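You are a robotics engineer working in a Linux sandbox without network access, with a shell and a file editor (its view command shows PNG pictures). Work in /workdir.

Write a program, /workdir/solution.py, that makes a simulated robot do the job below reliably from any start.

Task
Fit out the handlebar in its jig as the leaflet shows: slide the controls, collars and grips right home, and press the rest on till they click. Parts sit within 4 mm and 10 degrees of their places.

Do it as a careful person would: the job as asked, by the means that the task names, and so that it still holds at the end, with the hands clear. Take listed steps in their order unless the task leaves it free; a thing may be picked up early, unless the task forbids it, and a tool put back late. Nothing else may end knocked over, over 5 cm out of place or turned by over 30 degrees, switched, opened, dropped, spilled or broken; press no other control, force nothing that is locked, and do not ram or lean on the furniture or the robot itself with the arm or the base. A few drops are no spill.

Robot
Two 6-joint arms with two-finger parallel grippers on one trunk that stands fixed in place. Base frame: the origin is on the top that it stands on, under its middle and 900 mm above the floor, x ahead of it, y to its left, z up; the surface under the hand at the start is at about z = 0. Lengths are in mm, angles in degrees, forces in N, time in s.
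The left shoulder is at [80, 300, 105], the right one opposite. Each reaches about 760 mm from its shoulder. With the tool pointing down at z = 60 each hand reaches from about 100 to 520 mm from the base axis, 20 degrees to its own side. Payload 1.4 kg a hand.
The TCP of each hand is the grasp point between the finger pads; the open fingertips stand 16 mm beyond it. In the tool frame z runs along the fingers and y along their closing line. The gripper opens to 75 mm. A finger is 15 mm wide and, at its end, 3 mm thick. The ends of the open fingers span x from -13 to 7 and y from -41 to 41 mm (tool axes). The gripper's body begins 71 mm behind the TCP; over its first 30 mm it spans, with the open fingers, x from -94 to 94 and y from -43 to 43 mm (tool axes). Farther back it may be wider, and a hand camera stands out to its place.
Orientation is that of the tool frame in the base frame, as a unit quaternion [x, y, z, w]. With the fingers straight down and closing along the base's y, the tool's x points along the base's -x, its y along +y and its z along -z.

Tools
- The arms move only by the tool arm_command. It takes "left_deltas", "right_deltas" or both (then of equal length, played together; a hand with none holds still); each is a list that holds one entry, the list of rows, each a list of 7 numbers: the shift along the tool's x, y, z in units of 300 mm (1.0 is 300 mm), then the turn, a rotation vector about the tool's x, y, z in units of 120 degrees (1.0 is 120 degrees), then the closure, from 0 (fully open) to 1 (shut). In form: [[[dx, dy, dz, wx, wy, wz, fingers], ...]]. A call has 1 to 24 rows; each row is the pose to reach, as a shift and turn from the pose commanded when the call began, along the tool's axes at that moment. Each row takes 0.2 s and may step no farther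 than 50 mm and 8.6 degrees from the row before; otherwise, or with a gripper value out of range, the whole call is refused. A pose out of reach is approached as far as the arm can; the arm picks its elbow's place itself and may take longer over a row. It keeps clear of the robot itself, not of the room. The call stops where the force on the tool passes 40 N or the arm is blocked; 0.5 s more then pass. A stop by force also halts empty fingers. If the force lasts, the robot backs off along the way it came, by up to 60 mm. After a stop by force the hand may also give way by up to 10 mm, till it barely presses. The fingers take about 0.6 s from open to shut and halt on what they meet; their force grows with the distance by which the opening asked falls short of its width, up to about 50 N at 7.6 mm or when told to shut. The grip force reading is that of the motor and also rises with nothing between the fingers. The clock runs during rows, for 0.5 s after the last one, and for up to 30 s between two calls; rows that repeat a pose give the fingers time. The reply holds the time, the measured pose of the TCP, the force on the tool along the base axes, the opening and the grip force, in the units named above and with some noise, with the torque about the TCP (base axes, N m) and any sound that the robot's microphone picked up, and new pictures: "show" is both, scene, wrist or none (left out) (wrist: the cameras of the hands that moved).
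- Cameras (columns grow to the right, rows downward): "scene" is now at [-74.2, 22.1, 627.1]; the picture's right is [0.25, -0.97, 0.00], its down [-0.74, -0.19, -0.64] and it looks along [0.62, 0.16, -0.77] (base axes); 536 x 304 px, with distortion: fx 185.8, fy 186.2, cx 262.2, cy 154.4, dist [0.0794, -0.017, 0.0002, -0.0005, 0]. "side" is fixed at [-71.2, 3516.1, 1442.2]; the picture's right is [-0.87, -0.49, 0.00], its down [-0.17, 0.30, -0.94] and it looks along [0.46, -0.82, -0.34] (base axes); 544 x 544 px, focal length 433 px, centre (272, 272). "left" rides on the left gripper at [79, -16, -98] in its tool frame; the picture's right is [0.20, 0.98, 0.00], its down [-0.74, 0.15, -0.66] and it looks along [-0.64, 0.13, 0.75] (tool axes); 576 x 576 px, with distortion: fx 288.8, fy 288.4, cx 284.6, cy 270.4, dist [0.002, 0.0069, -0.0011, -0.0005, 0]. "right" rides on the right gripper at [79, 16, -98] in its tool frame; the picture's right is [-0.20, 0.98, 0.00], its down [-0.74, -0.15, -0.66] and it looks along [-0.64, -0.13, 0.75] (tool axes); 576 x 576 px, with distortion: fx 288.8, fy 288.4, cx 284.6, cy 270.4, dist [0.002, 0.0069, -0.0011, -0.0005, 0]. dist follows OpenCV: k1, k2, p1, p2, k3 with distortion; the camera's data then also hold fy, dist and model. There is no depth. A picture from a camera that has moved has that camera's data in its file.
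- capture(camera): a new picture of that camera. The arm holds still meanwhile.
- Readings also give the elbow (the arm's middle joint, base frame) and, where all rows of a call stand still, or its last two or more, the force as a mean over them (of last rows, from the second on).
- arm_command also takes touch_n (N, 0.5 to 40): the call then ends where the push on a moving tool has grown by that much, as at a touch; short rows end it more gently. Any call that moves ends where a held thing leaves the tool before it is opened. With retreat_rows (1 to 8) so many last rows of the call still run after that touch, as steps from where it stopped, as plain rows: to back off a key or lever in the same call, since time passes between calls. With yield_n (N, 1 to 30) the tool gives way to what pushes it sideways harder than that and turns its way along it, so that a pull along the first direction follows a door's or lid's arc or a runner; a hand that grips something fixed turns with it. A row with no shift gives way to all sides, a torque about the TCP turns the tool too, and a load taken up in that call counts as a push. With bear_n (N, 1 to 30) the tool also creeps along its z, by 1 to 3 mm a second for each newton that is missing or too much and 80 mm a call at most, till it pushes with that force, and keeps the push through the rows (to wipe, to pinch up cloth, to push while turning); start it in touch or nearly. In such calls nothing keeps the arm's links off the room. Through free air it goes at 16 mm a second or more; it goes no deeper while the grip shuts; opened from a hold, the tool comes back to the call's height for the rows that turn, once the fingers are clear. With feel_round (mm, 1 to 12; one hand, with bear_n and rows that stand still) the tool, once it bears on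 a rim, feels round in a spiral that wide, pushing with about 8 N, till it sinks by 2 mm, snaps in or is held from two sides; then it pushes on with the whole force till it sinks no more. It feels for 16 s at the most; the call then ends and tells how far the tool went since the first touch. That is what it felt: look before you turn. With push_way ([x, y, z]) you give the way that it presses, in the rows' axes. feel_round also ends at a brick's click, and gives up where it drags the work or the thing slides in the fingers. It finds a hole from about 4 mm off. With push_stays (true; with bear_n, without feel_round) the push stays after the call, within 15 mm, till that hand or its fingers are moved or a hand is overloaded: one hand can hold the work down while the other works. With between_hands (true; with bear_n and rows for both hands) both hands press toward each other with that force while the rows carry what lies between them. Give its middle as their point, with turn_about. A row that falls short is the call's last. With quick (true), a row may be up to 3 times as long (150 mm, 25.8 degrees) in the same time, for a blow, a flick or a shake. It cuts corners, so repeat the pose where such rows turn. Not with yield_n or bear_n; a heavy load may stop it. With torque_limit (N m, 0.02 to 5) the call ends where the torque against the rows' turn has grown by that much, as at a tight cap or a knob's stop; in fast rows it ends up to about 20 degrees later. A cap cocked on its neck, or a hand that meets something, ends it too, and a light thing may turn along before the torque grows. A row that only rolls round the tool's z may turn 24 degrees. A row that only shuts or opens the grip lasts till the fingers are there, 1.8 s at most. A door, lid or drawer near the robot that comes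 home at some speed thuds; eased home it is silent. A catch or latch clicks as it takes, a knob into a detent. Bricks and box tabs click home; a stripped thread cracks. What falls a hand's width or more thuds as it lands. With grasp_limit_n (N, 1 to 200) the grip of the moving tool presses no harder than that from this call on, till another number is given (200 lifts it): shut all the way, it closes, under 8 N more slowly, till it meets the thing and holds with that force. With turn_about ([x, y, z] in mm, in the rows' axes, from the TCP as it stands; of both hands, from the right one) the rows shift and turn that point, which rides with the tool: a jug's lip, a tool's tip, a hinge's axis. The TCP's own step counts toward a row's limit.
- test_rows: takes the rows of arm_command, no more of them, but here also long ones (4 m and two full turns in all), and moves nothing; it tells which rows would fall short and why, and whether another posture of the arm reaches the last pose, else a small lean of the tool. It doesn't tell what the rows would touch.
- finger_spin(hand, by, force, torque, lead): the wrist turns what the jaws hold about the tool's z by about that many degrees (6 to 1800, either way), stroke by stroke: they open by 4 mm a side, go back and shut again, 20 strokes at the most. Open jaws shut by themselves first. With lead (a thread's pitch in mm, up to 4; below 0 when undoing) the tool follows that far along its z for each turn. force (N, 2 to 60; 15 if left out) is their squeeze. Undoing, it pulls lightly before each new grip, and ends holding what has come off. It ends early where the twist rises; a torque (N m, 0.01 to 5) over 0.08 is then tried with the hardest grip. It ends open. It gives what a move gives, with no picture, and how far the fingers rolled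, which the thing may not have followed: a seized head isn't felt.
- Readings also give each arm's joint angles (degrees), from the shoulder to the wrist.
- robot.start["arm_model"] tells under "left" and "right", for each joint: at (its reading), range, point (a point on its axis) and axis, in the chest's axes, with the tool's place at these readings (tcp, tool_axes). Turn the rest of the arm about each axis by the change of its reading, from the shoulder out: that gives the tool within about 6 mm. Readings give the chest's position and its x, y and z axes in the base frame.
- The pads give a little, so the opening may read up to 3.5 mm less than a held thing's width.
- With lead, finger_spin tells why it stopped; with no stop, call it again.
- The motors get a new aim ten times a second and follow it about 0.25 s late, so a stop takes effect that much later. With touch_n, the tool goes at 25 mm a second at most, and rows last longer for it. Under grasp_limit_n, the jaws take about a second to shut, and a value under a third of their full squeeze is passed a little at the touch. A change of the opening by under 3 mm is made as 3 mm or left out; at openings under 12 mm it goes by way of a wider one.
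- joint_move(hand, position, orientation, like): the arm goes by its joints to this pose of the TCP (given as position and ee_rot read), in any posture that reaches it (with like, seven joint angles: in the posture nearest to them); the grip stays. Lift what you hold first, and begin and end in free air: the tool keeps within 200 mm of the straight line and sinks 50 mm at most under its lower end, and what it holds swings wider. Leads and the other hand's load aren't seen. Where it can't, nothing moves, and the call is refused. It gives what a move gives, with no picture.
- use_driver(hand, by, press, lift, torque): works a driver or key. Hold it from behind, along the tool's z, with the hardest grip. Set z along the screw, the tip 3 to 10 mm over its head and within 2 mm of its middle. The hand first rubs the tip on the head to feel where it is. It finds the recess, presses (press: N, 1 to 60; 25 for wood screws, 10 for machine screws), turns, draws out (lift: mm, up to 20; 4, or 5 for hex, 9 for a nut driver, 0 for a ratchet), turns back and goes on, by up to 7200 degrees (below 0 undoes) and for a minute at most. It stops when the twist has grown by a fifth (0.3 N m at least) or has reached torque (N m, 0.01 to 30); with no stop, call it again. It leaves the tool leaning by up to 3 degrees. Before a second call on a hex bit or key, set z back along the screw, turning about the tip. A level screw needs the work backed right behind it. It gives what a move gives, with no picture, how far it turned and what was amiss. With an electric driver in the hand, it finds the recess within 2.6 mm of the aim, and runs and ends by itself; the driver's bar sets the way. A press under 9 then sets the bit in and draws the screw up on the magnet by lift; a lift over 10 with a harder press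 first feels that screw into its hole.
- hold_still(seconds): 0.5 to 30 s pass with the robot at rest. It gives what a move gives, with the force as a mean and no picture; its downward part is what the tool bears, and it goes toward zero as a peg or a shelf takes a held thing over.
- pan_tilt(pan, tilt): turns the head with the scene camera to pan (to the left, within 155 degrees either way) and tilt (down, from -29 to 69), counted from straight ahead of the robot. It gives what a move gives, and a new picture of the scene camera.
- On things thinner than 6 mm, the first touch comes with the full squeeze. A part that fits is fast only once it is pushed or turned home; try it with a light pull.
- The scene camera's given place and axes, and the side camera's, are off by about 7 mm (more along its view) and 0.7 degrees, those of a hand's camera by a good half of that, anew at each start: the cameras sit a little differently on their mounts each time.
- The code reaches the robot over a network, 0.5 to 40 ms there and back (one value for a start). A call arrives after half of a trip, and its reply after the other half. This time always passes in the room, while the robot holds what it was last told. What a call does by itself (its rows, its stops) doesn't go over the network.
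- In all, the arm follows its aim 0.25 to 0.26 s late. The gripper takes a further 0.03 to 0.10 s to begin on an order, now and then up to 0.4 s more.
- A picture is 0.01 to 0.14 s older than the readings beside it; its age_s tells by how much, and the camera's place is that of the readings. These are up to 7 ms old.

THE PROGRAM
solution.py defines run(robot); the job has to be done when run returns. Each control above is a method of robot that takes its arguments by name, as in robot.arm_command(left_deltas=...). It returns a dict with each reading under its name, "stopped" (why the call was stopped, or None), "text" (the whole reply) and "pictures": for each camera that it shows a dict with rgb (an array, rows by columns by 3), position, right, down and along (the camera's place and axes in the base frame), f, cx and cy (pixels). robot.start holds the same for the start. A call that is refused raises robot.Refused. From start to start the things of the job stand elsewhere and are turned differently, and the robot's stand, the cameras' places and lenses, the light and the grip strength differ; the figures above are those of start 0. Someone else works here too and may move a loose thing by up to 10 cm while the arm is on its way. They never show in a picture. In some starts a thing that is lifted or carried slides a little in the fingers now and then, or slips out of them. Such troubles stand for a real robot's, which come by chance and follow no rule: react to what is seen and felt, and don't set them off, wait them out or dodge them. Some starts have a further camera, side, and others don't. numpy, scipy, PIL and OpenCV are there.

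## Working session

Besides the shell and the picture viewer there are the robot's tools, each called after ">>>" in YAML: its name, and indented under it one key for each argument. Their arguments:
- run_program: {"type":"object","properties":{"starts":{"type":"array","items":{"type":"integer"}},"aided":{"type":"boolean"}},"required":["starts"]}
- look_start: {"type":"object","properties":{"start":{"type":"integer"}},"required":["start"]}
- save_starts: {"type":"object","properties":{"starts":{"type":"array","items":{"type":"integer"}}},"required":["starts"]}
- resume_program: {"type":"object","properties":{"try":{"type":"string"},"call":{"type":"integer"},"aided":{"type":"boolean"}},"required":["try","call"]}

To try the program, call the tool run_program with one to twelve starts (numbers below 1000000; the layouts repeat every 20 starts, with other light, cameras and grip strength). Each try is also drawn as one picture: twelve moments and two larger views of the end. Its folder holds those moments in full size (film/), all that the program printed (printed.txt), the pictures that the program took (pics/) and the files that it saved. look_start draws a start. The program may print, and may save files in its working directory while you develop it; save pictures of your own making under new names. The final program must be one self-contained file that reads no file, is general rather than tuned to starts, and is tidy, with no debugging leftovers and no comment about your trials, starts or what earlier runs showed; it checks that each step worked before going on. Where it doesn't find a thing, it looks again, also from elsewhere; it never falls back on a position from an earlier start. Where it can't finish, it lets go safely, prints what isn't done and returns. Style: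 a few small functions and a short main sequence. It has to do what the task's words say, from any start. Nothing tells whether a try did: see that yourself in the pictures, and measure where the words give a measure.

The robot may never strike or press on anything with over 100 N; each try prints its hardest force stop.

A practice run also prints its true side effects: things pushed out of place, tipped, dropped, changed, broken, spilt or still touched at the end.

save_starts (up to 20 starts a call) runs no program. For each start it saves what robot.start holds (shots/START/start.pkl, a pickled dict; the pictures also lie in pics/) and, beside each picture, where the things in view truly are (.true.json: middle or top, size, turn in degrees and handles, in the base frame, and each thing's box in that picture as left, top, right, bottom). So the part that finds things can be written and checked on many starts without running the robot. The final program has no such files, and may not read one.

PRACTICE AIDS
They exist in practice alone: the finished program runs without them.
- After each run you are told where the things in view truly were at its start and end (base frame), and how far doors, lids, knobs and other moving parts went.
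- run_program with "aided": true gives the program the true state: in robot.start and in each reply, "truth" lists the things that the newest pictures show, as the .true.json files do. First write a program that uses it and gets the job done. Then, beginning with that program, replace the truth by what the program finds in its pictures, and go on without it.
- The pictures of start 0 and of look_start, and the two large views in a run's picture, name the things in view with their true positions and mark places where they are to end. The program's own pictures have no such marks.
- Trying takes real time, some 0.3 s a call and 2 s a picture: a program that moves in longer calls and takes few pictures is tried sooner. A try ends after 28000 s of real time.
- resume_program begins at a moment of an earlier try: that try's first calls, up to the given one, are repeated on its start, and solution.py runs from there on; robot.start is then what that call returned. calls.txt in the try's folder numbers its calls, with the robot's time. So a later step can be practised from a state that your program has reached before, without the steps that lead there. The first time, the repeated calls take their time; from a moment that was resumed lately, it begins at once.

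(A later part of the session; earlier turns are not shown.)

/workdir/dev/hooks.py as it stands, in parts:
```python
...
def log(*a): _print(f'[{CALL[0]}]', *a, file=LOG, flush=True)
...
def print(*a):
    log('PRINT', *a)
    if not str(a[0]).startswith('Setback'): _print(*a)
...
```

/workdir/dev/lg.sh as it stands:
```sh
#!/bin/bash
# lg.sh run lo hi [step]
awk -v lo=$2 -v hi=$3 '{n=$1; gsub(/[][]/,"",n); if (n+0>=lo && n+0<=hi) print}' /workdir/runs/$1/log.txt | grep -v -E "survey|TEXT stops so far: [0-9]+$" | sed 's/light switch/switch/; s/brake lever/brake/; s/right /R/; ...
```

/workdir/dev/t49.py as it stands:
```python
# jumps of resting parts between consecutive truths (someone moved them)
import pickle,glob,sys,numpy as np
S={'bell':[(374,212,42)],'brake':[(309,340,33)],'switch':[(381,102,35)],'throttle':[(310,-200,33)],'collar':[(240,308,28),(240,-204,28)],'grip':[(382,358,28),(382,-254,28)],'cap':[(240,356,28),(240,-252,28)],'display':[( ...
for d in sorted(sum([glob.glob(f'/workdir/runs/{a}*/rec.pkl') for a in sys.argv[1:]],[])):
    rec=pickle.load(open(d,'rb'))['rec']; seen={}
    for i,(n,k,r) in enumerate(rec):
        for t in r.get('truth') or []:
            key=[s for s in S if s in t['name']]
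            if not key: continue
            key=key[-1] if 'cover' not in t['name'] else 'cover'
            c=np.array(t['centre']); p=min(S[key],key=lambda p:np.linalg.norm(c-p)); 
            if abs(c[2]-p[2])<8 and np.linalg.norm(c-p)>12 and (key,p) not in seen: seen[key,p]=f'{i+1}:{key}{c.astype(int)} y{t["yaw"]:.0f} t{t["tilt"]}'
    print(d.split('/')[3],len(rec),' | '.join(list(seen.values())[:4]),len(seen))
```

```bash
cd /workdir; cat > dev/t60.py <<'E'
# TRY lines: in/out by truth vs variant and vs has_caught
import re,sys,glob,collections,numpy as np
Z={'display':113,'cover':115,'key':114,'lamp':110,'right signal':102,'left signal':102}
T=collections.defaultdict(list)
for f in sorted(glob.glob(f'/workdir/runs/{sys.argv[1]}_*/log.txt')):
    for l in open(f):
        m=re.match(r'\[(\d+)\] TRY (.*) \| (\d) (\d) (\d+) (\S+) (\S+) (\S+) (\S+) \| \[(.*?)\] true-est \[(.*)\] yaw (\S+) tilt (\S+) z (\S+)',l)
        if not m: continue
        name=m[2]; d=np.array(m[11].split(),float); off=np.array(m[10].split(),float)
        mid={'display':6.9,'cover':8.25,'key':7.3,'lamp':-3.5}.get(name,11.65)
        z=float(m[14])+mid+d[2]+94-Z[name]
        T[name].append(dict(run=f[-10:-8],call=int(m[1]),var=int(m[3]),c=int(m[4]),heard=float(m[6]),miss=np.array([m[7],m[8],m[9]],float),off=off,d=d,z=z,tilt=float(m[13])))
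for k,v in T.items():
    print(k, ' '.join('V%d %d/%d'%(var,sum(x['z']<2.6 for x in v if x['var']==var and x['off'].any()),sum(1 for x in v if x['var']==var and x['off'].any())) for var in range(3)),'real %d/%d'%(sum(x['z']<2.6 for x in v if not x['off'].any()),sum(1 for x in v if not x['off'].any())))
    I=np.array([x['miss'] for x in v if x['z']<2.6]); print('   in: mean',I.mean(0).round(1),'sd',I.std(0).round(1),'max across',np.hypot(I[:,1],I[:,2]).max().round(1),'z',collections.Counter(round(x['z']) for x in v).most_common())
    for x in v:
        if x['z']>=2.6 or not x['c']: print('     ',x['run'],x['call'],'V',x['var'],'c',x['c'],'z %.1f'%x['z'],'tilt',x['tilt'],x['miss'],'off',x['off'],'d',x['d'],'WRONG' if x['c']==(x['z']>=2.6) else '')
E
python dev/t60.py 019; grep -c . /tmp/mc1.txt
```

```text
display V0 6/6 V1 6/6 V2 6/6 real 9/45
   in: mean [-0.4 -0.3  0.6] sd [1.1 0.2 0.2] max across 1.1 z [(5, 30), (1, 17), (2, 10), (6, 5), (4, 1)]
      53 77 V 2 c 0 z 6.0 tilt 2.0 [-4.4  1.9  3.7] off [0. 0.] d [ 1.  -0.3 -0.7] 
      54 80 V 2 c 0 z 5.1 tilt 1.0 [-4.2 -9.9  2.3] off [0. 0.] d [-0.3  1.1 -0.1] 
      54 89 V 2 c 0 z 5.0 tilt 3.0 [  7.3 -10.2   8.1] off [0. 0.] d [-0.1  0.6 -0.4] 
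      57 57 V 2 c 0 z 5.0 tilt 2.0 [-6.8 -6.5  0.8] off [0. 0.] d [-0.5  1.6 -0.2] 
      57 68 V 2 c 0 z 5.0 tilt 1.0 [-0.6 -4.5  3.9] off [0. 0.] d [0.5 0.5 0.1] 
      57 75 V 2 c 0 z 5.1 tilt 1.0 [-8.1  0.7  0.7] off [0. 0.] d [-0.3  0.4 -0.5] 
      57 84 V 2 c 0 z 5.1 tilt 2.0 [-1.  -0.2  3.7] off [0. 0.] d [-0.3  0.6  0.1] 
      57 95 V 2 c 0 z 5.1 tilt 1.0 [-2.   1.1  3.4] off [0. 0.] d [ 1.1  0.9 -0.1] 
      57 104 V 2 c 0 z 4.0 tilt 2.0 [-0.3 -5.7  3.9] off [0. 0.] d [ 1.3  0.6 -0.8] 
      57 118 V 2 c 0 z 5.1 tilt 1.0 [-6.4  1.   1.2] off [0. 0.] d [-0.3  0.2 -0.2] 
      57 127 V 2 c 0 z 5.1 tilt 2.0 [-1.2  0.1  3.6] off [0. 0.] d [0.  0.5 0.1] 
      57 136 V 2 c 0 z 5.0 tilt 1.0 [-0.9 -0.8  3.8] off [0. 0.] d [1.1 1.6 0. ] 
      57 145 V 2 c 0 z 5.0 tilt 1.0 [-0.8 -0.8  3.8] off [0. 0.] d [1.1 0.9 0. ] 
      57 156 V 2 c 0 z 5.0 tilt 1.0 [-6.1  2.1  1.9] off [0. 0.] d [-0.3 -0.2 -0.6] 
      57 167 V 2 c 0 z 6.0 tilt 2.0 [-3.7  0.7  3.6] off [0. 0.] d [-0.1  0.3  0. ] 
      57 181 V 2 c 0 z 5.0 tilt 2.0 [-0.3 -5.9  4. ] off [0. 0.] d [1.1 0.6 0.1] 
      57 192 V 2 c 0 z 5.1 tilt 1.0 [-1.8 -0.7  3.4] off [0. 0.] d [ 0.3 -0.1 -0. ] 
      57 201 V 2 c 0 z 5.0 tilt 1.0 [-6.4  1.   1.5] off [0. 0.] d [-0.2  0.3 -0.5] 
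      57 210 V 2 c 0 z 5.1 tilt 2.0 [-1.5 -0.1  3.5] off [0. 0.] d [-0.2  1.   0.1] 
      57 219 V 2 c 0 z 5.1 tilt 1.0 [-1.7  1.3  3.7] off [0. 0.] d [ 0.2  0.2 -0.2] 
      57 228 V 2 c 0 z 5.1 tilt 2.0 [-1.  -5.   3.8] off [0. 0.] d [ 1.  0. -0.] 
      57 244 V 2 c 0 z 5.0 tilt 1.0 [-6.1  0.9  1.3] off [0. 0.] d [-0.4  0.4 -0.1] 
      57 255 V 2 c 0 z 5.0 tilt 2.0 [-1.3 -1.3  3.7] off [0. 0.] d [-0.3  0.3 -0.1] 
      57 264 V 2 c 0 z 5.0 tilt 1.0 [-1.1 -0.6  3.6] off [0. 0.] d [0.3 0.5 0. ] 
      57 273 V 2 c 0 z 5.0 tilt 1.0 [-0.7 -0.9  4. ] off [0. 0.] d [ 1.  -0.1 -0.1] 
      57 284 V 2 c 0 z 5.0 tilt 1.0 [-6.7  0.9  1. ] off [0. 0.] d [-0.3 -0.1 -0.2] 
      57 293 V 2 c 0 z 5.0 tilt 2.0 [-1.5  0.8  3.5] off [0. 0.] d [-0.2  0.2 -0. ] 
      57 306 V 2 c 0 z 6.1 tilt 2.0 [-7.3 -7.8  1.7] off [0. 0.] d [ 0.4  0.2 -0. ] 
      57 317 V 2 c 0 z 5.0 tilt 1.0 [-1.  -0.6  3.7] off [0. 0.] d [ 0.2 -0.3  0. ] 
      57 326 V 2 c 0 z 5.0 tilt 1.0 [-6.1  2.1  1.7] off [0. 0.] d [-0.2 -0.2 -0.5] 
      57 335 V 2 c 0 z 5.0 tilt 2.0 [-1.4  0.5  3.5] off [0. 0.] d [0.4 0.2 0.1] 
      57 344 V 2 c 0 z 5.0 tilt 1.0 [-1.8  1.8  3.9] off [0. 0.] d [ 0.7  0.3 -0.5] 
      57 355 V 2 c 0 z 5.1 tilt 1.0 [-1.9  1.5  4. ] off [0. 0.] d [ 0.4  0.3 -0.6] 
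      57 369 V 2 c 1 z 6.0 tilt 1.0 [-5.3  0.5  2.6] off [0. 0.] d [0.1 0.6 0.1] WRONG
      62 70 V 2 c 0 z 6.0 tilt 1.0 [-4.3  2.1  4.1] off [0. 0.] d [ 0.2  0.  -1. ] 
      63 79 V 2 c 0 z 5.1 tilt 1.0 [-5.2  2.2  3.4] off [0. 0.] d [ 0.4 -1.8 -2. ] 
cover V0 10/12 V1 3/12 V2 10/12 real 10/12
   in: mean [-0.4 -0.3  0.4] sd [0.4 0.4 0.1] max across 0.8 z [(1, 33), (4, 8), (5, 6), (3, 1)]
      52 125 V 1 c 1 z 4.0 tilt 1.0 [-4.4  0.5  1.7] off [-0.1  1.2] d [ 0.8 -0.7 -0.5] WRONG
      53 118 V 2 c 1 z 5.0 tilt 1.0 [-4.8 -1.3  1.5] off [ 0.8 -0.9] d [-1.1 -1.5  0.3] WRONG
      53 142 V 1 c 0 z 4.0 tilt 1.0 [-5.   3.1  1.3] off [ 0.8 -0.9] d [-0.4 -0.3 -0.6] 
      54 143 V 0 c 0 z 5.0 tilt 0.0 [-4.5 -4.7  3.7] off [-1.1 -0.5] d [ 2.3 -0.7 -1.2] 
      54 153 V 1 c 0 z 5.0 tilt 1.0 [-2.9 -3.9  5.2] off [-1.1 -0.5] d [ 2.4 -0.6 -1.4] 
      55 143 V 1 c 0 z 5.0 tilt 0.0 [-4.2 -3.   2.3] off [1.2 0.2] d [ 0.3 -0.2 -0. ] 
      56 134 V 1 c 0 z 5.0 tilt 1.0 [-2.9 -2.3  3.7] off [0.9 0.8] d [-0.1 -0.3 -0.3] 
      57 412 V 0 c 1 z 3.0 tilt 1.0 [-1.8  0.2  1.9] off [0.4 1.1] d [ 0.4 -0.7 -0.2] WRONG
      57 422 V 1 c 1 z 4.0 tilt 1.0 [-3.9  0.4  1.8] off [0.4 1.1] d [ 0.4 -1.8 -0.2] WRONG
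      58 120 V 2 c 0 z 5.0 tilt 1.0 [-0.6  2.7  4.4] off [ 1.2 -0.1] d [-0.8 -0.   0.5] 
      58 146 V 1 c 0 z 4.0 tilt 1.0 [-1.5  3.8  3.2] off [ 1.2 -0.1] d [-0.2 -0.1 -0. ] 
      58 160 V 2 c 1 z 4.0 tilt 2.0 [-2.3 -0.1  1.9] off [0. 0.] d [ 1.2 -1.1  0.5] WRONG
      62 115 V 1 c 1 z 4.0 tilt 1.0 [-4.5  0.7  0.9] off [ 0.2 -1.2] d [ 0.4 -0.8  0.2] WRONG
      62 141 V 2 c 1 z 4.0 tilt 1.0 [-3.5  0.2  1.6] off [0. 0.] d [ 1.2 -1.   0.2] WRONG
      63 122 V 1 c 1 z 4.0 tilt 1.0 [-3.7 -0.5  2.1] off [-0.7  1. ] d [ 1.7  0.3 -0.4] WRONG
key V0 10/10 V1 10/10 V2 9/10 real 10/10
   in: mean [-1.1 -0.5  0.4] sd [1.6 0.6 0.3] max across 1.5 z [(1, 35), (0, 3), (5, 1), (-1, 1)]
      53 211 V 2 c 0 z 5.1 tilt 2.0 [ -5.7 -10.4  -0.9] off [1.2 0.3] d [-3.  -0.6  1.6] 
lamp V0 11/11 V1 2/11 V2 11/11 real 12/12
   in: mean [0.3 0.7 1.3] sd [2.1 0.2 0.5] max across 2.7 z [(1, 35), (4, 9), (2, 1)]
      54 268 V 1 c 0 z 4.0 tilt 1.0 [-2.6  2.3  2.4] off [ 1.2 -0.1] d [1.3 1.4 0.3] 
      55 292 V 1 c 0 z 4.1 tilt 2.0 [-2.8  2.2  2.2] off [ 1.  -0.7] d [1.3 1.3 0.4] 
      56 291 V 1 c 1 z 4.1 tilt 2.0 [-4.2  1.3  0.7] off [-0.1 -1.2] d [-0.2  3.2  0.8] WRONG
      57 553 V 1 c 1 z 4.1 tilt 2.0 [-3.8  0.3  2.1] off [-1.2 -0.3] d [ 1.6  0.1 -0.1] WRONG
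      58 268 V 1 c 1 z 4.0 tilt 2.0 [-4.4 -0.5  2.2] off [-1.1  0.5] d [ 1.9 -0.3 -0.6] WRONG
      59 273 V 1 c 1 z 4.1 tilt 2.0 [-3.9  1.8  1.8] off [ 1.2 -0.1] d [1.1 1.3 0.1] WRONG
      60 241 V 1 c 0 z 4.0 tilt 2.0 [-2.6  1.2  2.7] off [-0.2 -1.2] d [1.3 1.5 0. ] 
      62 256 V 1 c 1 z 4.1 tilt 2.0 [-3.9  1.   2.3] off [-1.2 -0. ] d [ 1.3  0.3 -0.3] WRONG
      63 276 V 1 c 1 z 4.0 tilt 1.0 [-3.2  1.5  1.4] off [ 0.3 -1.2] d [0.7 2.4 0.7] WRONG
right signal V0 11/12 V1 7/12 V2 9/12 real 13/21
   in: mean [0.3 0.2 0.4] sd [3.7 3.2 3.1] max across 18.4 z [(0, 23), (4, 15), (1, 13), (2, 3), (5, 1), (3, 1), (-5, 1)]
      54 347 V 0 c 0 z 4.2 tilt 2.0 [ 1.6 -5.9  4.5] off [0.7 1. ] d [-0.6 -1.5  1. ] 
      54 359 V 1 c 0 z 4.0 tilt 0.0 [-4.2 -2.9 -0.7] off [0.7 1. ] d [-1.2 -2.   1.6] 
      55 351 V 2 c 0 z 1.0 tilt 1.0 [-1.1  1.1 -4.1] off [-0.7 -0.9] d [1.6 4.3 3.1] WRONG
      56 338 V 0 c 0 z 1.2 tilt 4.0 [10.1 -7.6  5.7] off [ 0.9 -0.8] d [ 0.2 -0.6  0.1] WRONG
      56 352 V 1 c 0 z 4.0 tilt 2.0 [-5.8  3.3  1.7] off [ 0.9 -0.8] d [ 0.9  0.8 -0.7] 
      56 367 V 2 c 0 z 1.2 tilt 5.0 [10.7 -7.8  5.8] off [ 0.9 -0.8] d [-1.2 -0.9  0.2] WRONG
      56 383 V 2 c 0 z 0.2 tilt 5.0 [10.2 10.1  4. ] off [0. 0.] d [-0.4 -1.1  0.6] WRONG
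      56 392 V 2 c 0 z 4.0 tilt 3.0 [-3.4  3.   2.3] off [0. 0.] d [ 0.9 -1.5  0. ] 
      56 405 V 2 c 0 z 5.2 tilt 5.0 [ 4.1 -6.2  6.4] off [0. 0.] d [-0.7 -0.1  0.7] 
      56 418 V 2 c 0 z 4.0 tilt 3.0 [-5.  -2.6  1.6] off [0. 0.] d [ 0.7  0.2 -0.2] 
      56 429 V 2 c 0 z 2.2 tilt 5.0 [10.1 -8.5  6.3] off [0. 0.] d [-0.5 -0.5  0.5] WRONG
      56 438 V 2 c 1 z 4.0 tilt 3.0 [-4.5  1.3  1.9] off [0. 0.] d [ 0.7  0.3 -0.1] WRONG
      57 602 V 1 c 1 z 4.0 tilt 0.0 [-2.4 -1.4  1.3] off [-0.3  1.2] d [ 1.  -2.8  1. ] WRONG
      57 615 V 2 c 0 z 4.0 tilt 1.0 [-3.3  3.9 -0.5] off [-0.3  1.2] d [ 0.5 -2.5  1.6] 
      57 627 V 2 c 0 z 4.0 tilt 2.0 [-6.4 -1.5 -2.5] off [0. 0.] d [ 0.7 -1.8  0.5] 
      59 346 V 2 c 0 z 4.2 tilt 1.0 [-2.9  6.4  0.8] off [-0.8  0.9] d [ 0.7 -1.1  1. ] 
      59 359 V 2 c 0 z 4.0 tilt 1.0 [-3.2  5.3  0.7] off [0. 0.] d [ 0.7 -1.3  0.8] 
      60 330 V 1 c 1 z 4.0 tilt 0.0 [-5.  -2.  -0.4] off [ 1.2 -0.3] d [ 0.4 -1.1  0.8] WRONG
      60 340 V 2 c 0 z 4.0 tilt 1.0 [-7.   0.7 -2.1] off [0. 0.] d [-0.1 -1.4  1. ] 
      62 315 V 1 c 1 z 4.0 tilt 0.0 [-4.4 -2.1  0.4] off [0.2 1.2] d [ 0.  -1.6  0.2] WRONG
      62 323 V 2 c 1 z 3.0 tilt 0.0 [-0.8  1.7  2. ] off [0.2 1.2] d [ 0.5 -1.4  0.6] WRONG
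      62 337 V 0 c 0 z -4.8 tilt 4.0 [ -4.2  10.4 -15.2] off [0.2 1.2] d [ 0.1 -1.5  1.4] WRONG
      62 353 V 2 c 0 z 4.2 tilt 3.0 [-8.7 -1.5 -5.5] off [0. 0.] d [-0.5 -1.9  0.9] 
left signal V0 10/12 V1 6/12 V2 6/12 real 15/24
   in: mean [ 0.8 -0.   0.7] sd [5.1 1.8 1.4] max across 8.1 z [(4, 22), (0, 21), (1, 15), (3, 1), (-4, 1)]
      52 401 V 1 c 0 z 4.2 tilt 1.0 [-3.7 -6.4  4.6] off [-0.2 -1.2] d [ 4.8  1.8 -2.1] 
      55 417 V 2 c 0 z 4.0 tilt 1.0 [-2.9 -5.7  2. ] off [-0.7 -1. ] d [-1.   0.3  0.5] 
      55 445 V 1 c 0 z 4.0 tilt 1.0 [-0.6  4.9  3.5] off [-0.7 -1. ] d [ 0.  -0.1  0.3] 
      55 457 V 2 c 1 z 3.0 tilt 0.0 [-0.1 -0.6  2.1] off [0. 0.] d [-1.8  0.6  0.6] WRONG
      56 603 V 1 c 1 z 4.0 tilt 0.0 [-2.9  1.   0.9] off [0.5 1.1] d [-0.3 -1.   1. ] WRONG
      56 612 V 2 c 0 z 4.0 tilt 1.0 [-2.2  6.   0.8] off [0.5 1.1] d [-0.3 -2.1  1.6] 
      56 626 V 0 c 0 z 4.0 tilt 1.0 [-3.2  2.9 -0.7] off [0.5 1.1] d [-1.  -3.   2.2] 
      56 636 V 2 c 0 z 4.0 tilt 1.0 [-2.   5.7  0.2] off [0. 0.] d [-1.  -3.2  2.2] 
      57 690 V 2 c 0 z 4.0 tilt 3.0 [-1.1  3.7  3.1] off [ 0.5 -1.1] d [-0.5 -0.4  0.3] 
      57 715 V 2 c 0 z 4.0 tilt 2.0 [-2.2  4.9  1.9] off [0. 0.] d [-2.   0.6  0.9] 
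      58 455 V 2 c 0 z 4.2 tilt 2.0 [-3.6 -8.4  2.4] off [0. 0.] d [ 0.5  0.7 -0. ] 
      58 470 V 2 c 0 z 0.0 tilt 3.0 [14.3  2.7  5.2] off [0. 0.] d [-1.  -0.1  0.6] WRONG
      58 481 V 2 c 0 z 4.0 tilt 1.0 [-2.9  5.9  2.4] off [0. 0.] d [-0.2  0.5  0.2] 
      58 490 V 2 c 0 z 0.2 tilt 3.0 [12.9 -6.1  5.4] off [0. 0.] d [-1.1  1.3 -0. ] WRONG
      60 400 V 1 c 0 z 4.2 tilt 2.0 [-0.3 -9.7  2.3] off [ 0.9 -0.8] d [-3.8  1.8  1.5] 
      60 411 V 2 c 0 z 4.0 tilt 2.0 [-0.9 -8.6  1.7] off [ 0.9 -0.8] d [-4.   1.7  1.7] 
      60 427 V 2 c 0 z 4.0 tilt 1.0 [-1.5 -3.5  1.2] off [0. 0.] d [-4.4  1.5  1.9] 
      61 393 V 0 c 0 z 4.0 tilt 1.0 [-3.7 -4.8  1.3] off [1.  0.7] d [-0.7  0.1  0.6] 
      61 406 V 1 c 0 z 4.0 tilt 1.0 [-2.1 -4.1  1.9] off [1.  0.7] d [-1.2  1.   0.9] 
      61 417 V 2 c 0 z 4.0 tilt 1.0 [-1.6 -4.8  1.8] off [1.  0.7] d [-1.7  0.3  1.3] 
      61 428 V 2 c 0 z 4.0 tilt 1.0 [-1.6 -7.4  1.8] off [0. 0.] d [-2.   0.8  1.2] 
      62 430 V 1 c 0 z 4.0 tilt 1.0 [-3.1 -5.3  3.7] off [-1.1  0.4] d [ 5.9 -0.2 -1. ] 
      62 443 V 2 c 0 z 4.0 tilt 2.0 [-3.5 -6.6  3.2] off [0. 0.] d [ 6.3 -0.5 -0.8] 
      62 454 V 2 c 0 z -3.8 tilt 3.0 [17.4  4.6  3.5] off [0. 0.] d [ 4.3 -1.7 -0.5] WRONG
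      62 463 V 2 c 0 z 4.0 tilt 1.0 [-5.9  3.2  2.7] off [0. 0.] d [ 5.9 -0.4 -1.4] 
      62 476 V 2 c 0 z 0.2 tilt 3.0 [ 7.9 -5.9  3.6] off [0. 0.] d [ 4.1 -0.3 -0.3] WRONG
      63 401 V 2 c 0 z 4.0 tilt 3.0 [-3.5  2.5  3.3] off [0.7 1. ] d [ 5.3 -1.6 -0.9] 
240
```

```bash
cd /workdir && W=170 dev/lg.sh 019_start57 18 77 | grep -v "TEXT joint F" | grep -v found; echo; W=170 dev/lg.sh 019_start57 360 395 | grep -v "TEXT joint F"
```

```text
[24] >> pick
[24] PLAN display Lt 48.4 lean 0 [-90, -90] 49.6
[26] seen display q 94 rel [118.7 90.7 -94. 0.2 0. 0. ] tcp [1.3 -2.1 56.5] f [0.4 -0.5 0.4] op 66.0 d [3.3 -2.7 0.1] -90 t 0
[28] seen display q 82 rel [116.9 89.5 -95. 0.5 0.3 0.3] tcp [11.2 -4.2 33. ] f [0.4 0.1 6. ] op 65.8 d [5.1 -1.4 1.1] -90 t 0
[30] seen display q 81 rel [115.1 89.4 -95.3 0.5 0.3 0.3] tcp [11.2 -4.2 32.9] f [3.3 0.8 8.7] op 65.8 d [6.8 -1.4 1.4] -90 t 0
[32] seen display q 82 rel [116.2 89. -94.3 0.4 0.3 0.2] tcp [11. -4. 33.1] f [5.2 -0.7 8.4] op 65.5 d [5.8 -1. 0.4] -90 t 0
[33] SETBACK in pick the fingers missed the display
[33] SETBACK trial the fingers missed the display
[33] >> recover
[36] >> pick
[36] PLAN display Lt 102.8 lean 30 [-90, -90] 49.6
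[38] seen display q 75 rel [109.3 86.5 -93.6 -0.1 0.1 -0.7] tcp [1.4 10. 46.9] f [3.3 -1.5 0.6] op 66.0 d [3.7 1.5 -0.2] -91 t 0
[41] seen display q 63 rel [107.8 87. -93.7 0.2 -0.1 -0.5] tcp [-2.8 9.1 19.3] f [-0.5 0.6 1.2] op 66.0 d [4.2 1. -0.2] -91 t 0
[43] seen display q 57 rel [107.9 85.7 -93.2 0.3 -0. -0.6] tcp [-3.3 8.2 20.5] f [1.1 0.4 -0.6] op 66.0 d [4.1 2.3 -0.7] -91 t 0
[45] seen display q 51 rel [107.1 86.5 -93.7 0.3 -0. -0.3] tcp [-3.5 5.5 19.3] f [0.1 0.2 -0.2] op 66.0 d [4.9 1.5 -0.2] -91 t 0
[48] held display q 66 66 rel [99.1 86.5 -64.6 0.3 0.6 -0.7] tcp [0.5 5.5 19.2] f [0.5 -0.3 -2.3] op 49.2 d [3.9 1.5 -1.2] -91 t 1
[50] held display q j65 73 71 rel [-1. -0.1 22.5 0.1 0.5 -1.4] tcp [0.5 5.3 19.1] f [2.6 -2.1 1.3] op 49.2 d [-0.1 2.1 0.7] -91 t 0
[50] >> insert
[52] held display q j63 j63 64 67 rel [-2.6 -1.5 14.9 -3.7 3.4 -0.1] tcp [0.5 5.3 19. ] f [1.6 -3. 1.4] op 49.2 d [0.2 2.1 0.2] -89 t 5
[57] held display q j63 j62 74 78 rel [5.6 6.5 5.3 1.6 -0.9 1.2] tcp [0.4 5.1 19.1] f [-0.4 1.8 3.7] op 49.2 d [-0.5 1.6 -0.2] -89 t 2
[57] TRY display | 2 0 1 0.0 -6.8 -6.5 0.8 | [0. 0.] d [-0.5 1.6 -0.2] -89 t 2 z 17.3
[57] >> insert
[59] held display q j64 j65 76 77 rel [-2.5 4.9 15.7 4.7 2.9 0.1] tcp [0.4 4.9 19. ] f [-0.9 2.5 -2. ] op 49.2 d [0.2 1.6 -0.5] -90 t 5
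[61] held display q j68 74 76 rel [-2.1 1.5 15. 4. 3.7 -0.5] tcp [0.4 4.7 18.8] f [1.6 -0.9 -0.2] op 49.2 d [-0.4 0.9 -0.8] -90 t 5
[63] held display q j68 76 76 rel [-3.1 2.5 12.5 4.8 3.7 0.1] tcp [0.4 4.6 18.8] f [-0.5 0. -1.4] op 49.2 d [-0.4 1. -0.3] -90 t 6
[68] held display q j63 j64 69 69 rel [4.7 -0.5 5. 0.1 -0.9 0.1] tcp [0.4 4.7 18.8] f [-0.7 -0.7 4.1] op 49.2 d [0.5 0.5 0.1] -90 t 1
[68] TRY display | 2 0 2 0.0 -0.6 -4.5 3.9 | [0. 0.] d [0.5 0.5 0.1] -90 t 1 z 17.0
[68] >> insert
[70] held display q j63 j64 78 75 rel [2.4 3.4 14.7 4.1 -3.1 0.2] tcp [0.4 4.4 18.8] f [-0.7 1.7 -1.6] op 49.2 d [-0. 1.1 -0.6] -90 t 5
[75] held display q j59 j61 73 73 rel [-1.7 6.7 5.7 1. -0. 0.5] tcp [0.4 4.4 18.7] f [0.7 0.8 5.3] op 49.2 d [-0.3 0.4 -0.5] -89 t 1
[75] TRY display | 2 0 3 0.0 -8.1 0.7 0.7 | [0. 0.] d [-0.3 0.4 -0.5] -89 t 1 z 17.7
[75] >> insert
[77] held display q j63 j62 64 64 rel [-0.5 -3.2 14.8 -3.8 -3.7 -0.8] tcp [0.5 4.7 18.6] f [1.6 -2.9 1.3] op 49.2 d [-0.1 0.7 -0.6] -91 t 6

[360] held display q j64 j65 70 69 rel [0.7 -0.2 25.8 -0.3 0.1 0.4] tcp [0.3 4.3 18.8] f [-0.5 1.7 0.3] op 49.0 d [0.3 0.2 -0.6] -90 t 1
[360] >> insert
[362] held display q j63 j63 72 75 rel [2.8 1.5 16. 3.2 -3.8 0.1] tcp [0.3 4.2 18.6] f [1.2 0.6 1.7] op 49.0 d [0.6 -0.1 -0.8] -90 t 5
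[364] held display q j63 j65 79 78 rel [2.1 1.7 11.8 4.6 -3.3 0. ] tcp [0.3 4.1 18.6] f [-0.1 -0.1 -0.5] op 49.0 d [0.3 -0.2 -0.6] -90 t 6
[369] held display q j59 j58 76 75 rel [-1. 3.4 6. 0.7 -0.9 -0.4] tcp [0.3 4.3 18.7] f [0.7 0.5 4.1] op 49.0 d [0.1 0.6 0.1] -90 t 1
[369] TRY display | 2 1 31 0.0 -5.3 0.5 2.6 | [0. 0.] d [0.1 0.6 0.1] -90 t 1 z 18.0
[369] >> press
[377] >> let_go
[382] seen display q j62 j62 67 rel [-0.2 0.1 -0.6 5. 0.2 1.2] tcp [-2.7 20.2 61.2] f [-0.6 -0.7 -2.1] op 60.0 d [0.2 4.5 3.7] -89 t 8
[382] PRINT Setback: the display is not home.
[382] PRINT the display could not be fitted
[382] >> put_away
[382] >> recover
[385] >> put_away
[385] >> recover
[389] >> pick
[389] PLAN cover Rt 1050.8 lean 20 [0, 0] 53.8
[391] seen cover q 95 rel [52.2 -347.7 -94.9 -0.2 -0.2 0.5] tcp [-2.2 2.9 56.1] f [0.4 -1.2 1.8] op 70.0 d [-0.2 0.7 1.6] -90 t 0
[394] seen cover q 87 rel [52.8 -349.7 -95. -0.3 -0.4 0.4] tcp [-6.4 1.2 22.9] f [0. 0.8 0.9] op 70.0 d [-0.7 2.7 1.8] -90 t 0
```

```bash
cd /workdir && for s in 52 53 54 55 56 57 58 59 60 61 62 63; do echo "== $s"; grep -h -E "PLAN|PRINT|MISSING" runs/019_start$s/log.txt | sed 's/PLAN //; s/ t [0-9.]* lean/ /; s/PRINT Setback: /!/; s/right /R/g; s/left /L/g; s/ yaw//; s/ [0-9.]*$//; s/the //g' | tr '\n' ' ' | cut -c1-900; echo; done
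```

```text
== 52
[24] display L 10 [-89, -90] [39] display L 10 [-90, -90] [78] cover R 20 [0, 0] [147] key R 20 [0, 0] [214] lamp L 20 [-88, -90] [283] Rsignal R 10 [90, 90] [363] Lsignal R 30 [30, 0] 

== 53
[24] display L 20 [-90, -90] [101] cover R 20 [0, 0] [165] key R 20 [-60, 0] [230] lamp L 20 [-90, -90] [297] !lamp is not home. [300] !there is no room to take lamp. [303] !there is no room to take lamp. [306] !there is no room to take lamp. [309] !there is no room to take lamp. [312] !there is no room to take lamp. [312] PRINT lamp could not be fitted [319] Rsignal R 10 [90, 90] [386] Lsignal R 30 [30, 0] 

== 54
[24] display L 30 [-88, -90] [111] cover R 20 [0, 0] [176] key R 20 [-60, 0] [249] lamp L 20 [-89, -90] [311] Rsignal R 20 [60, 60] [382] Lsignal R 30 [30, 0] 

== 55
[24] display L 10 [-90, -90] [39] display L 10 [-90, -90] [43] !hand met something on its way. [46] display L 10 [-90, -90] [58] !fingers missed display. [61] display L 10 [-90, -90] [73] !fingers missed display. [76] display L 10 [-90, -90] [88] !fingers missed display. [91] display L 10 [-90, -90] [103] !fingers missed display. [106] display L 10 [-90, -90] [118] !fingers missed display. [118] PRINT display could not be fitted [125] cover R 20 [0, 0] [192] key R 20 [60, 0] [263] lamp L 20 [-90, -90] [322] Rsignal R 20 [60, 60] [391] Lsignal R 30 [30, 0] 

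== 56
[24] display L 30 [-89, -90] [96] cover R 20 [0, 0] [169] key R 10 [60, 60] [240] lamp L 20 [-88, -90] [313] Rsignal R 30 [30, 30] [451] !Rsignal is not home. [455] Rsignal L 10 [-45, -45] [475] !Rsignal is not home. [478] Rsignal L 10 [-45, -45] [497] !Rsignal is not home. [500] Rsignal L 10 [-45, -45] [518] !Rsignal is not home. [521] Rsignal L 10 [-45, -45] [540] !Rsignal is not home. [543] Rsignal L 10 [-45, -45] [566] !Rsignal is not home. [566] PRINT Rsignal could not be fitted [573] Lsignal R 20 [60, 60] [643] !hand met something on its way. 

== 57
[24] display L 0 [-90, -90] [36] display L 30 [-90, -90] [104] !display does not go on. [167] !display does not go on. [228] !display does not go on. [293] !display does not go on. [355] !display does not go on. [382] !display is not home. [382] PRINT display could not be fitted [389] cover R 20 [0, 0] [456] key R 20 [-60, 0] [499] lamp L 20 [-90, -90] [575] Rsignal R 10 [90, 90] [650] Lsignal R 30 [30, 0] 

== 58
[24] display L 10 [-90, -90] [97] cover R 20 [0, 0] [170] key R 10 [0, 0] [241] lamp L 20 [-89, -90] [317] Rsignal R 10 [90, 90] [395] Lsignal R 30 [30, 0] 

== 59
[24] display L 20 [-91, -90] [90] cover R 20 [0, 0] [157] key R 15 [60, 0] [194] key R 20 [60, 0] [224] lamp L 20 [-90, -90] [295] Rsignal R 10 [90, 90] [382] Lsignal R 30 [30, 0] 

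== 60
[24] display L 0 [-91, -90] [39] display L 30 [-90, -90] [69] cover R 20 [90, 90] [145] key R 10 [60, 60] [221] lamp L 20 [-89, -90] [287] Rsignal R 20 [60, 60] [359] Lsignal R 30 [30, 0] 

== 61
[24] display L 0 [-90, -90] [37] display L 0 [-90, -90] [47] !fingers missed display. [50] display L 30 [-90, -90] [52] !display is not where it was. [74] !there is no room to take display. [96] !there is no room to take display. [118] !there is no room to take display. [140] !there is no room to take display. [140] PRINT display could not be found [147] cover R 20 [0, 0] [216] key R 20 [60, 0] [267] lamp L 20 [-91, -90] [301] Rsignal R 20 [60, 60] [367] Lsignal R 30 [30, 0] 

== 62
[24] display L 10 [-90, -90] [39] display L 10 [-90, -90] [48] !fingers missed display. [51] display L 20 [-90, -90] [94] cover R 20 [0, 0] [152] key R 15 [60, 0] [223] lamp L 20 [-89, -90] [286] Rsignal R 10 [90, 90] [376] Lsignal R 30 [30, 0] 

== 63
[24] display L 20 [-91, -90] [101] cover R 20 [1, 0] [170] key R 15 [120, 0] [239] lamp L 20 [-91, -90] [307] Rsignal R 10 [90, 90] [377] Lsignal R 30 [30, 0] 
```

```bash
cd /workdir && W=170 dev/lg.sh 019_start55 24 75 | grep -v "TEXT joint F"; ls runs/019_start55/film | head -30; cat runs/019_start55/calls.txt | sed -n '1,3p;30,33p' | cut -c1-150
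```

```text
[24] found switch [-1. 0.8] 0
[24] found bell [-0.9 0.8] 3
[24] found throttle [-2.1 0.4] -1
[24] found Rcollar [-1.4 -0. ] 0
[24] found Lcollar [-1.2 -0.1] -1
[24] found Rgrip [0.3 0.3] 0
[24] found Lgrip [1.2 0.5] 1
[24] found Rend cap [-1.2 0.5] 6
[24] found Lend cap [-0.9 0.3] 0
[24] found display [-1.1 0.2] 0
[24] found cover [-0. -0.] 0
[24] found key [-0.5 0.4] -30
[24] found Rsignal [-0.5 0.2] 16
[24] found Lsignal [-0.2 0.6] -31
[24] found brake [-0.4 -0. ] 0
[24] found lamp [-1.2 0.3] 0
[24] >> pick
[24] PLAN display Lt 47.1 lean 10 [-90, -90] 49.6
[26] seen display q 73 rel [122.8 88. -94.3 0.2 0.1 0.2] tcp [-0.2 1.7 57.2] f [-1.8 0.5 -0.8] op 66.1 d [-0.8 0. 0.4] -90 t 0
[29] seen display q 76 rel [122.4 87.3 -94.3 0.1 0.1 -0. ] tcp [-0.9 8.6 38.7] f [0.5 0.4 1.1] op 66.1 d [-0.4 0.8 0.4] -90 t 0
[32] seen display q 74 rel [123. 86.5 -94. -0.1 0.1 -0.1] tcp [-0.9 9. 39. ] f [0.6 0.4 1.1] op 66.1 d [-1. 1.5 0.1] -90 t 0
[35] seen display q 76 rel [122.3 87.3 -94.4 0.1 0.1 -0.2] tcp [-0.2 8.5 38.5] f [0.7 0.8 0.8] op 66.1 d [-0.3 0.8 0.5] -90 t 0
[36] SETBACK in pick the fingers missed the display
[36] SETBACK trial the fingers missed the display
[36] >> recover
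[39] >> pick
[39] PLAN display Lt 103.4 lean 10 [-90, -90] 49.6
[41] seen display q 76 rel [121.4 86.3 -94.4 0.3 0.2 0.1] tcp [-1.1 3.4 55.7] f [-0.7 0.3 0.9] op 65.5 d [0.6 1.7 0.5] -90 t 0
[43] SETBACK in pick the hand met something on its way
[43] PRINT Setback: the hand met something on its way.
[43] >> recover
[46] >> pick
[46] PLAN display Lt 114.2 lean 10 [-90, -90] 49.6
[48] seen display q 74 rel [121.5 86.3 -94.4 0.2 0.2 0.1] tcp [-0.5 2. 57.6] f [0.2 0.6 2.5] op 65.5 d [0.5 1.8 0.5] -90 t 0
[51] seen display q 75 rel [122.3 87.2 -94.4 0. 0.1 0.2] tcp [-1.3 7.3 41.4] f [0.3 0.7 0.5] op 65.5 d [-0.3 0.8 0.5] -90 t 0
[54] seen display q 71 rel [122.9 86.5 -94.1 -0.1 0.1 -0.1] tcp [-1.3 6.7 40.5] f [-0.5 -0.4 1.3] op 65.5 d [-1. 1.5 0.2] -90 t 0
[57] seen display q 72 rel [122.9 86.4 -94.3 -0. 0.1 -0.1] tcp [-1. 7. 40.4] f [-0.1 0.4 1. ] op 65.5 d [-0.9 1.6 0.4] -90 t 0
[58] SETBACK in pick the fingers missed the display
[58] PRINT Setback: the fingers missed the display.
[58] >> recover
[61] >> pick
[61] PLAN display Lt 138.6 lean 10 [-90, -90] 49.6
[63] seen display q 69 rel [121.7 86.3 -94.2 0.2 0.2 -0.1] tcp [0.3 2.1 56.8] f [0.1 -0.6 1.4] op 66.1 d [0.3 1.7 0.3] -90 t 0
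[66] seen display q 79 rel [122.5 87.3 -94.4 0.1 0.1 0. ] tcp [-1.2 6.2 40.3] f [-0.4 1.1 -0.7] op 66.1 d [-0.5 0.7 0.5] -90 t 0
[69] seen display q 76 rel [122.6 87.3 -94. -0.1 0.1 0.1] tcp [-1.2 6.1 39.9] f [-0.4 0.5 1.9] op 66.1 d [-0.6 0.6 0.1] -90 t 0
[72] seen display q 75 rel [122.7 86.8 -94.2 0.1 0.1 0.1] tcp [-1.2 7.6 39.4] f [0. 0.2 0.8] op 66.1 d [-0.7 1.2 0.3] -90 t 0
[73] SETBACK in pick the fingers missed the display
[73] PRINT Setback: the fingers missed the display.
[73] >> recover
00_0s.png
01_38s.png
02_95s.png
03_139s.png
04_195s.png
05_276s.png
06_344s.png
07_480s.png
08_666s.png
09_875s.png
10_971s.png
11_1102s.png
1 3.2 s arm_command
2 6.1 s arm_command
3 7.0 s arm_command
30 88.9 s arm_command
31 89.6 s joint_move
32 90.5 s arm_command
33 95.4 s arm_command
```

View /workdir/runs/019_start55/film.png

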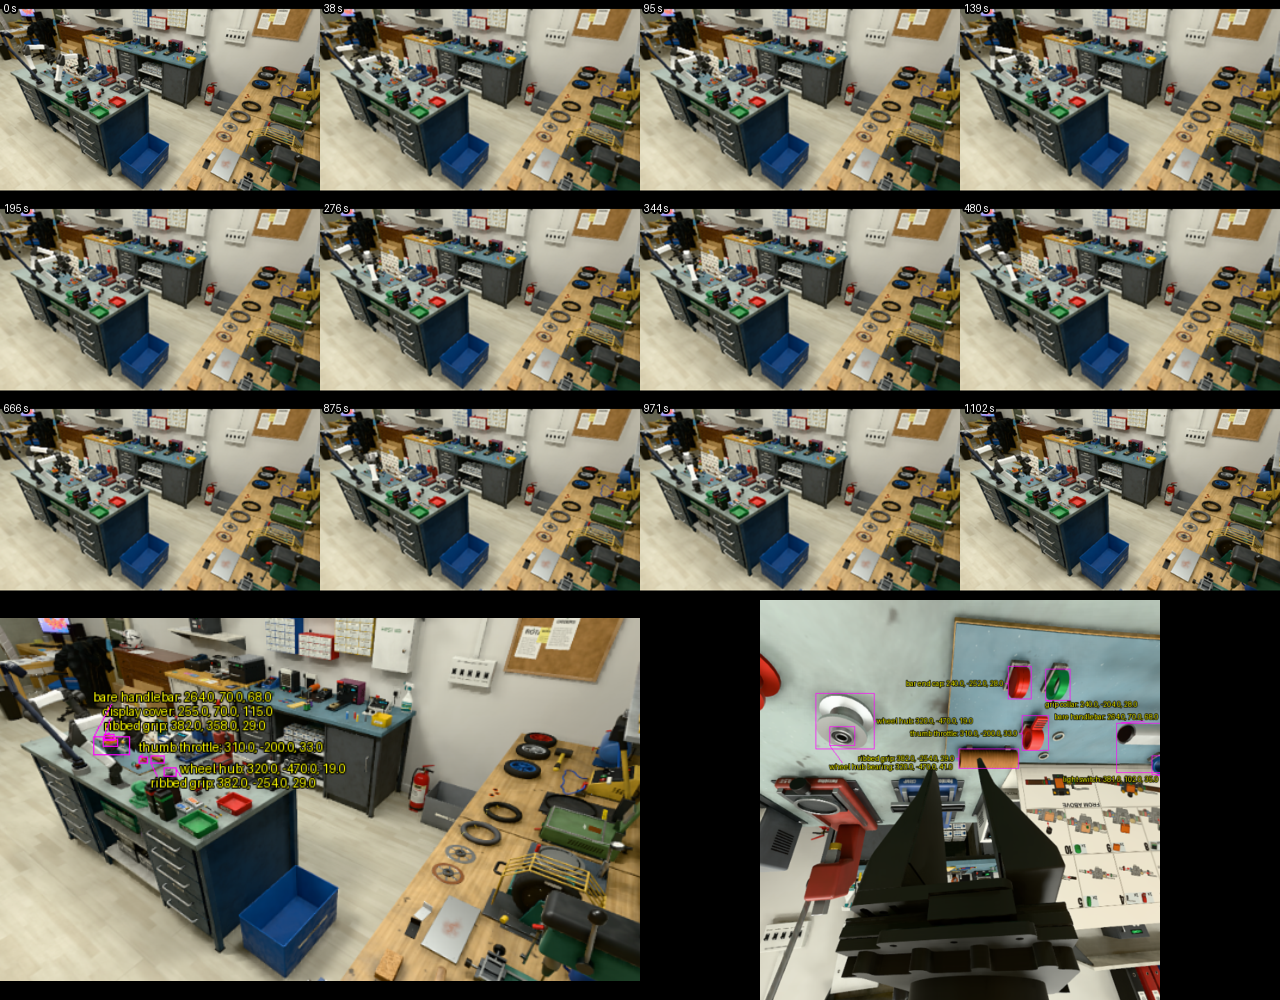

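```bash
cd /workdir && export OMP_NUM_THREADS=1 OPENBLAS_NUM_THREADS=1; python dev/t49.py 019 | sed 's/1:grip\[240 308  28\] y162 t90 | [0-9]:grip\[ 240 -204   28\] y-5 t90//' | cut -c1-150; for r in "62 376 422" "60 359 392" "52 363 392"; do set -- $r; W=170 dev/lg.sh 019_start$1 $2 $3 | grep -E "seen|held" | sed 's/Lsignal //; s/ f \[[^]]*\]//' | head -8; echo; done
```

```text
019_start52 436  2
019_start53 463  2
019_start54 454  2
019_start55 469  2
019_start56 677  2
019_start57 740  | 46:display[365 158  19] y-91 t0 3
019_start58 510  2
019_start59 457  | 170:key[ 375 -170   20] y-68 t0 3
019_start60 450  2
019_start61 452  | 47:display[392 163  19] y-90 t0 3
019_start62 499  2
019_start63 458  2
[376] seen Rsignal q j72 100 rel [0.1 -0.4 1.4 0.5 0.2 -0.3] tcp [0.5 -1.5 67.3] op 29.4 d [0.1 0.5 -0.5] -89 t 0
[378] seen q 70 rel [71.5 -255.7 -77.7 0. -0. 30.7] tcp [-7.7 -0.6 56.9] op 35.3 d [-0.3 1.7 0.5] -90 t 0
[381] seen q 48 rel [70.5 -255.1 -78.5 -0. 0. 29.8] tcp [-4.4 -3.6 27.3] op 35.3 d [0.7 1.1 1.4] -90 t 0
[388] held q 39 48 rel [70.3 -255.2 -47.5 0. -0.1 29.8] tcp [-6.6 -3.9 23.4] op 18.5 d [0.9 1.2 0.3] -90 t 1
[390] held q j75 57 65 rel [-2.7 2.3 18.8 -0.5 0.4 0.4] tcp [-6.6 -4.1 23.3] op 18.5 d [1.8 -0.4 0.1] -119 t 1
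[392] held q j65 54 57 rel [1.1 1.1 14.1 0. -8.9 0.3] tcp [-7.4 -4.1 21.7] op 18.5 d [0.8 0.9 -0.7] -119 t 9
[394] held q j62 j62 45 41 rel [3.1 0.5 12.8 -0.3 -9.5 0.1] tcp [-7.5 -4. 21.7] op 18.5 d [0.9 0.5 -0.4] -119 t 10
[399] held q j65 54 72 rel [-2.2 -0.5 2.3 -0.2 -1.1 0.1] tcp [-5.9 -4.1 22.2] op 18.5 d [3.6 -0.6 -1.4] -119 t 1

[359] seen Rsignal q j74 88 rel [-0.2 -0.3 0.9 0.7 -0.2 0. ] tcp [-4.5 -7.7 59.2] op 29.5 d [0.4 0.4 0. ] -90 t 0
[361] seen q 73 rel [71. -254.2 -77.6 0. -0. 33.9] tcp [-8.7 -5.1 57.4] op 35.5 d [0.2 0.2 0.4] -90 t 0
[364] seen q 47 rel [71.3 -253.5 -78.5 -0. 0.1 29.9] tcp [-6.1 -5.2 24.6] op 35.5 d [-0.2 -0.5 1.3] -90 t 0
[366] seen q 60 rel [73. -253.2 -78.4 -0. 0.1 30. ] tcp [-7.4 -4.1 25.3] op 35.5 d [-1.8 -0.8 1.2] -90 t 0
[368] seen q 68 rel [72.2 -252.5 -79.1 -0.1 0.1 29.9] tcp [-7.1 -3.8 24.5] op 35.5 d [-1. -1.5 2. ] -90 t 0
[371] held q 40 48 rel [74. -252.6 -47.2 0. -0.1 29.9] tcp [-7. -4.1 24.5] op 19.1 d [-1.7 -1.4 1.1] -90 t 0
[374] held q j72 58 54 rel [-1.1 6.8 26.2 1. 0.2 0.4] tcp [-7.1 -4. 24.5] op 19.1 d [-1.7 0.4 1.7] -119 t 1
[376] held q j61 j61 57 51 rel [-1.2 0.9 11.5 -0.3 -8.5 0.4] tcp [-7.4 -3.5 24.4] op 19.1 d [-1.9 1. 1.8] -119 t 9

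[363] seen Rsignal q j80 100 rel [0.1 -0.1 1.2 0.3 0.1 0. ] tcp [-0. -5.8 70.4] op 29.4 d [0.1 0.2 -0.3] -90 t 0
[365] seen q 72 rel [69.6 -254.7 -77.9 -0.1 0. 37.9] tcp [-6.9 -3.6 54.9] op 35.3 d [1.6 0.7 0.8] -90 t 0
[372] held q 54 57 rel [67.9 -254. -48.9 -0.1 0.1 38. ] tcp [-6.3 -4.8 24.6] op 17.9 d [3.3 -1. -0.2] -90 t 0
[374] held q j82 58 61 rel [-0.7 -1.9 38.5 1.6 -0.4 -0.1] tcp [-5.6 -4.4 26. ] op 17.9 d [4. -0.8 -0.5] -128 t 2
[376] held q j71 58 43 rel [5.3 -2.7 10.1 -0.6 -9.1 -0.4] tcp [-5.9 -3.9 26. ] op 17.9 d [4.6 -0.4 0.3] -129 t 9
[378] held q j73 45 43 rel [5.1 0.4 14.1 -0.3 -9.6 -0.1] tcp [-6.3 -4.9 24.5] op 17.9 d [3.9 -1.5 -0.6] -128 t 10
[380] held q j70 47 57 rel [3.6 -1.4 10.3 -0.5 -9.4 0. ] tcp [-6. -3.6 25.9] op 17.9 d [4.4 0.3 0.1] -128 t 9
[382] held q j72 52 52 rel [2.9 0.1 17.8 -0. -9.7 -0. ] tcp [-6.3 -4.9 24.7] op 17.9 d [4.1 -1.1 -1.4] -128 t 10
```

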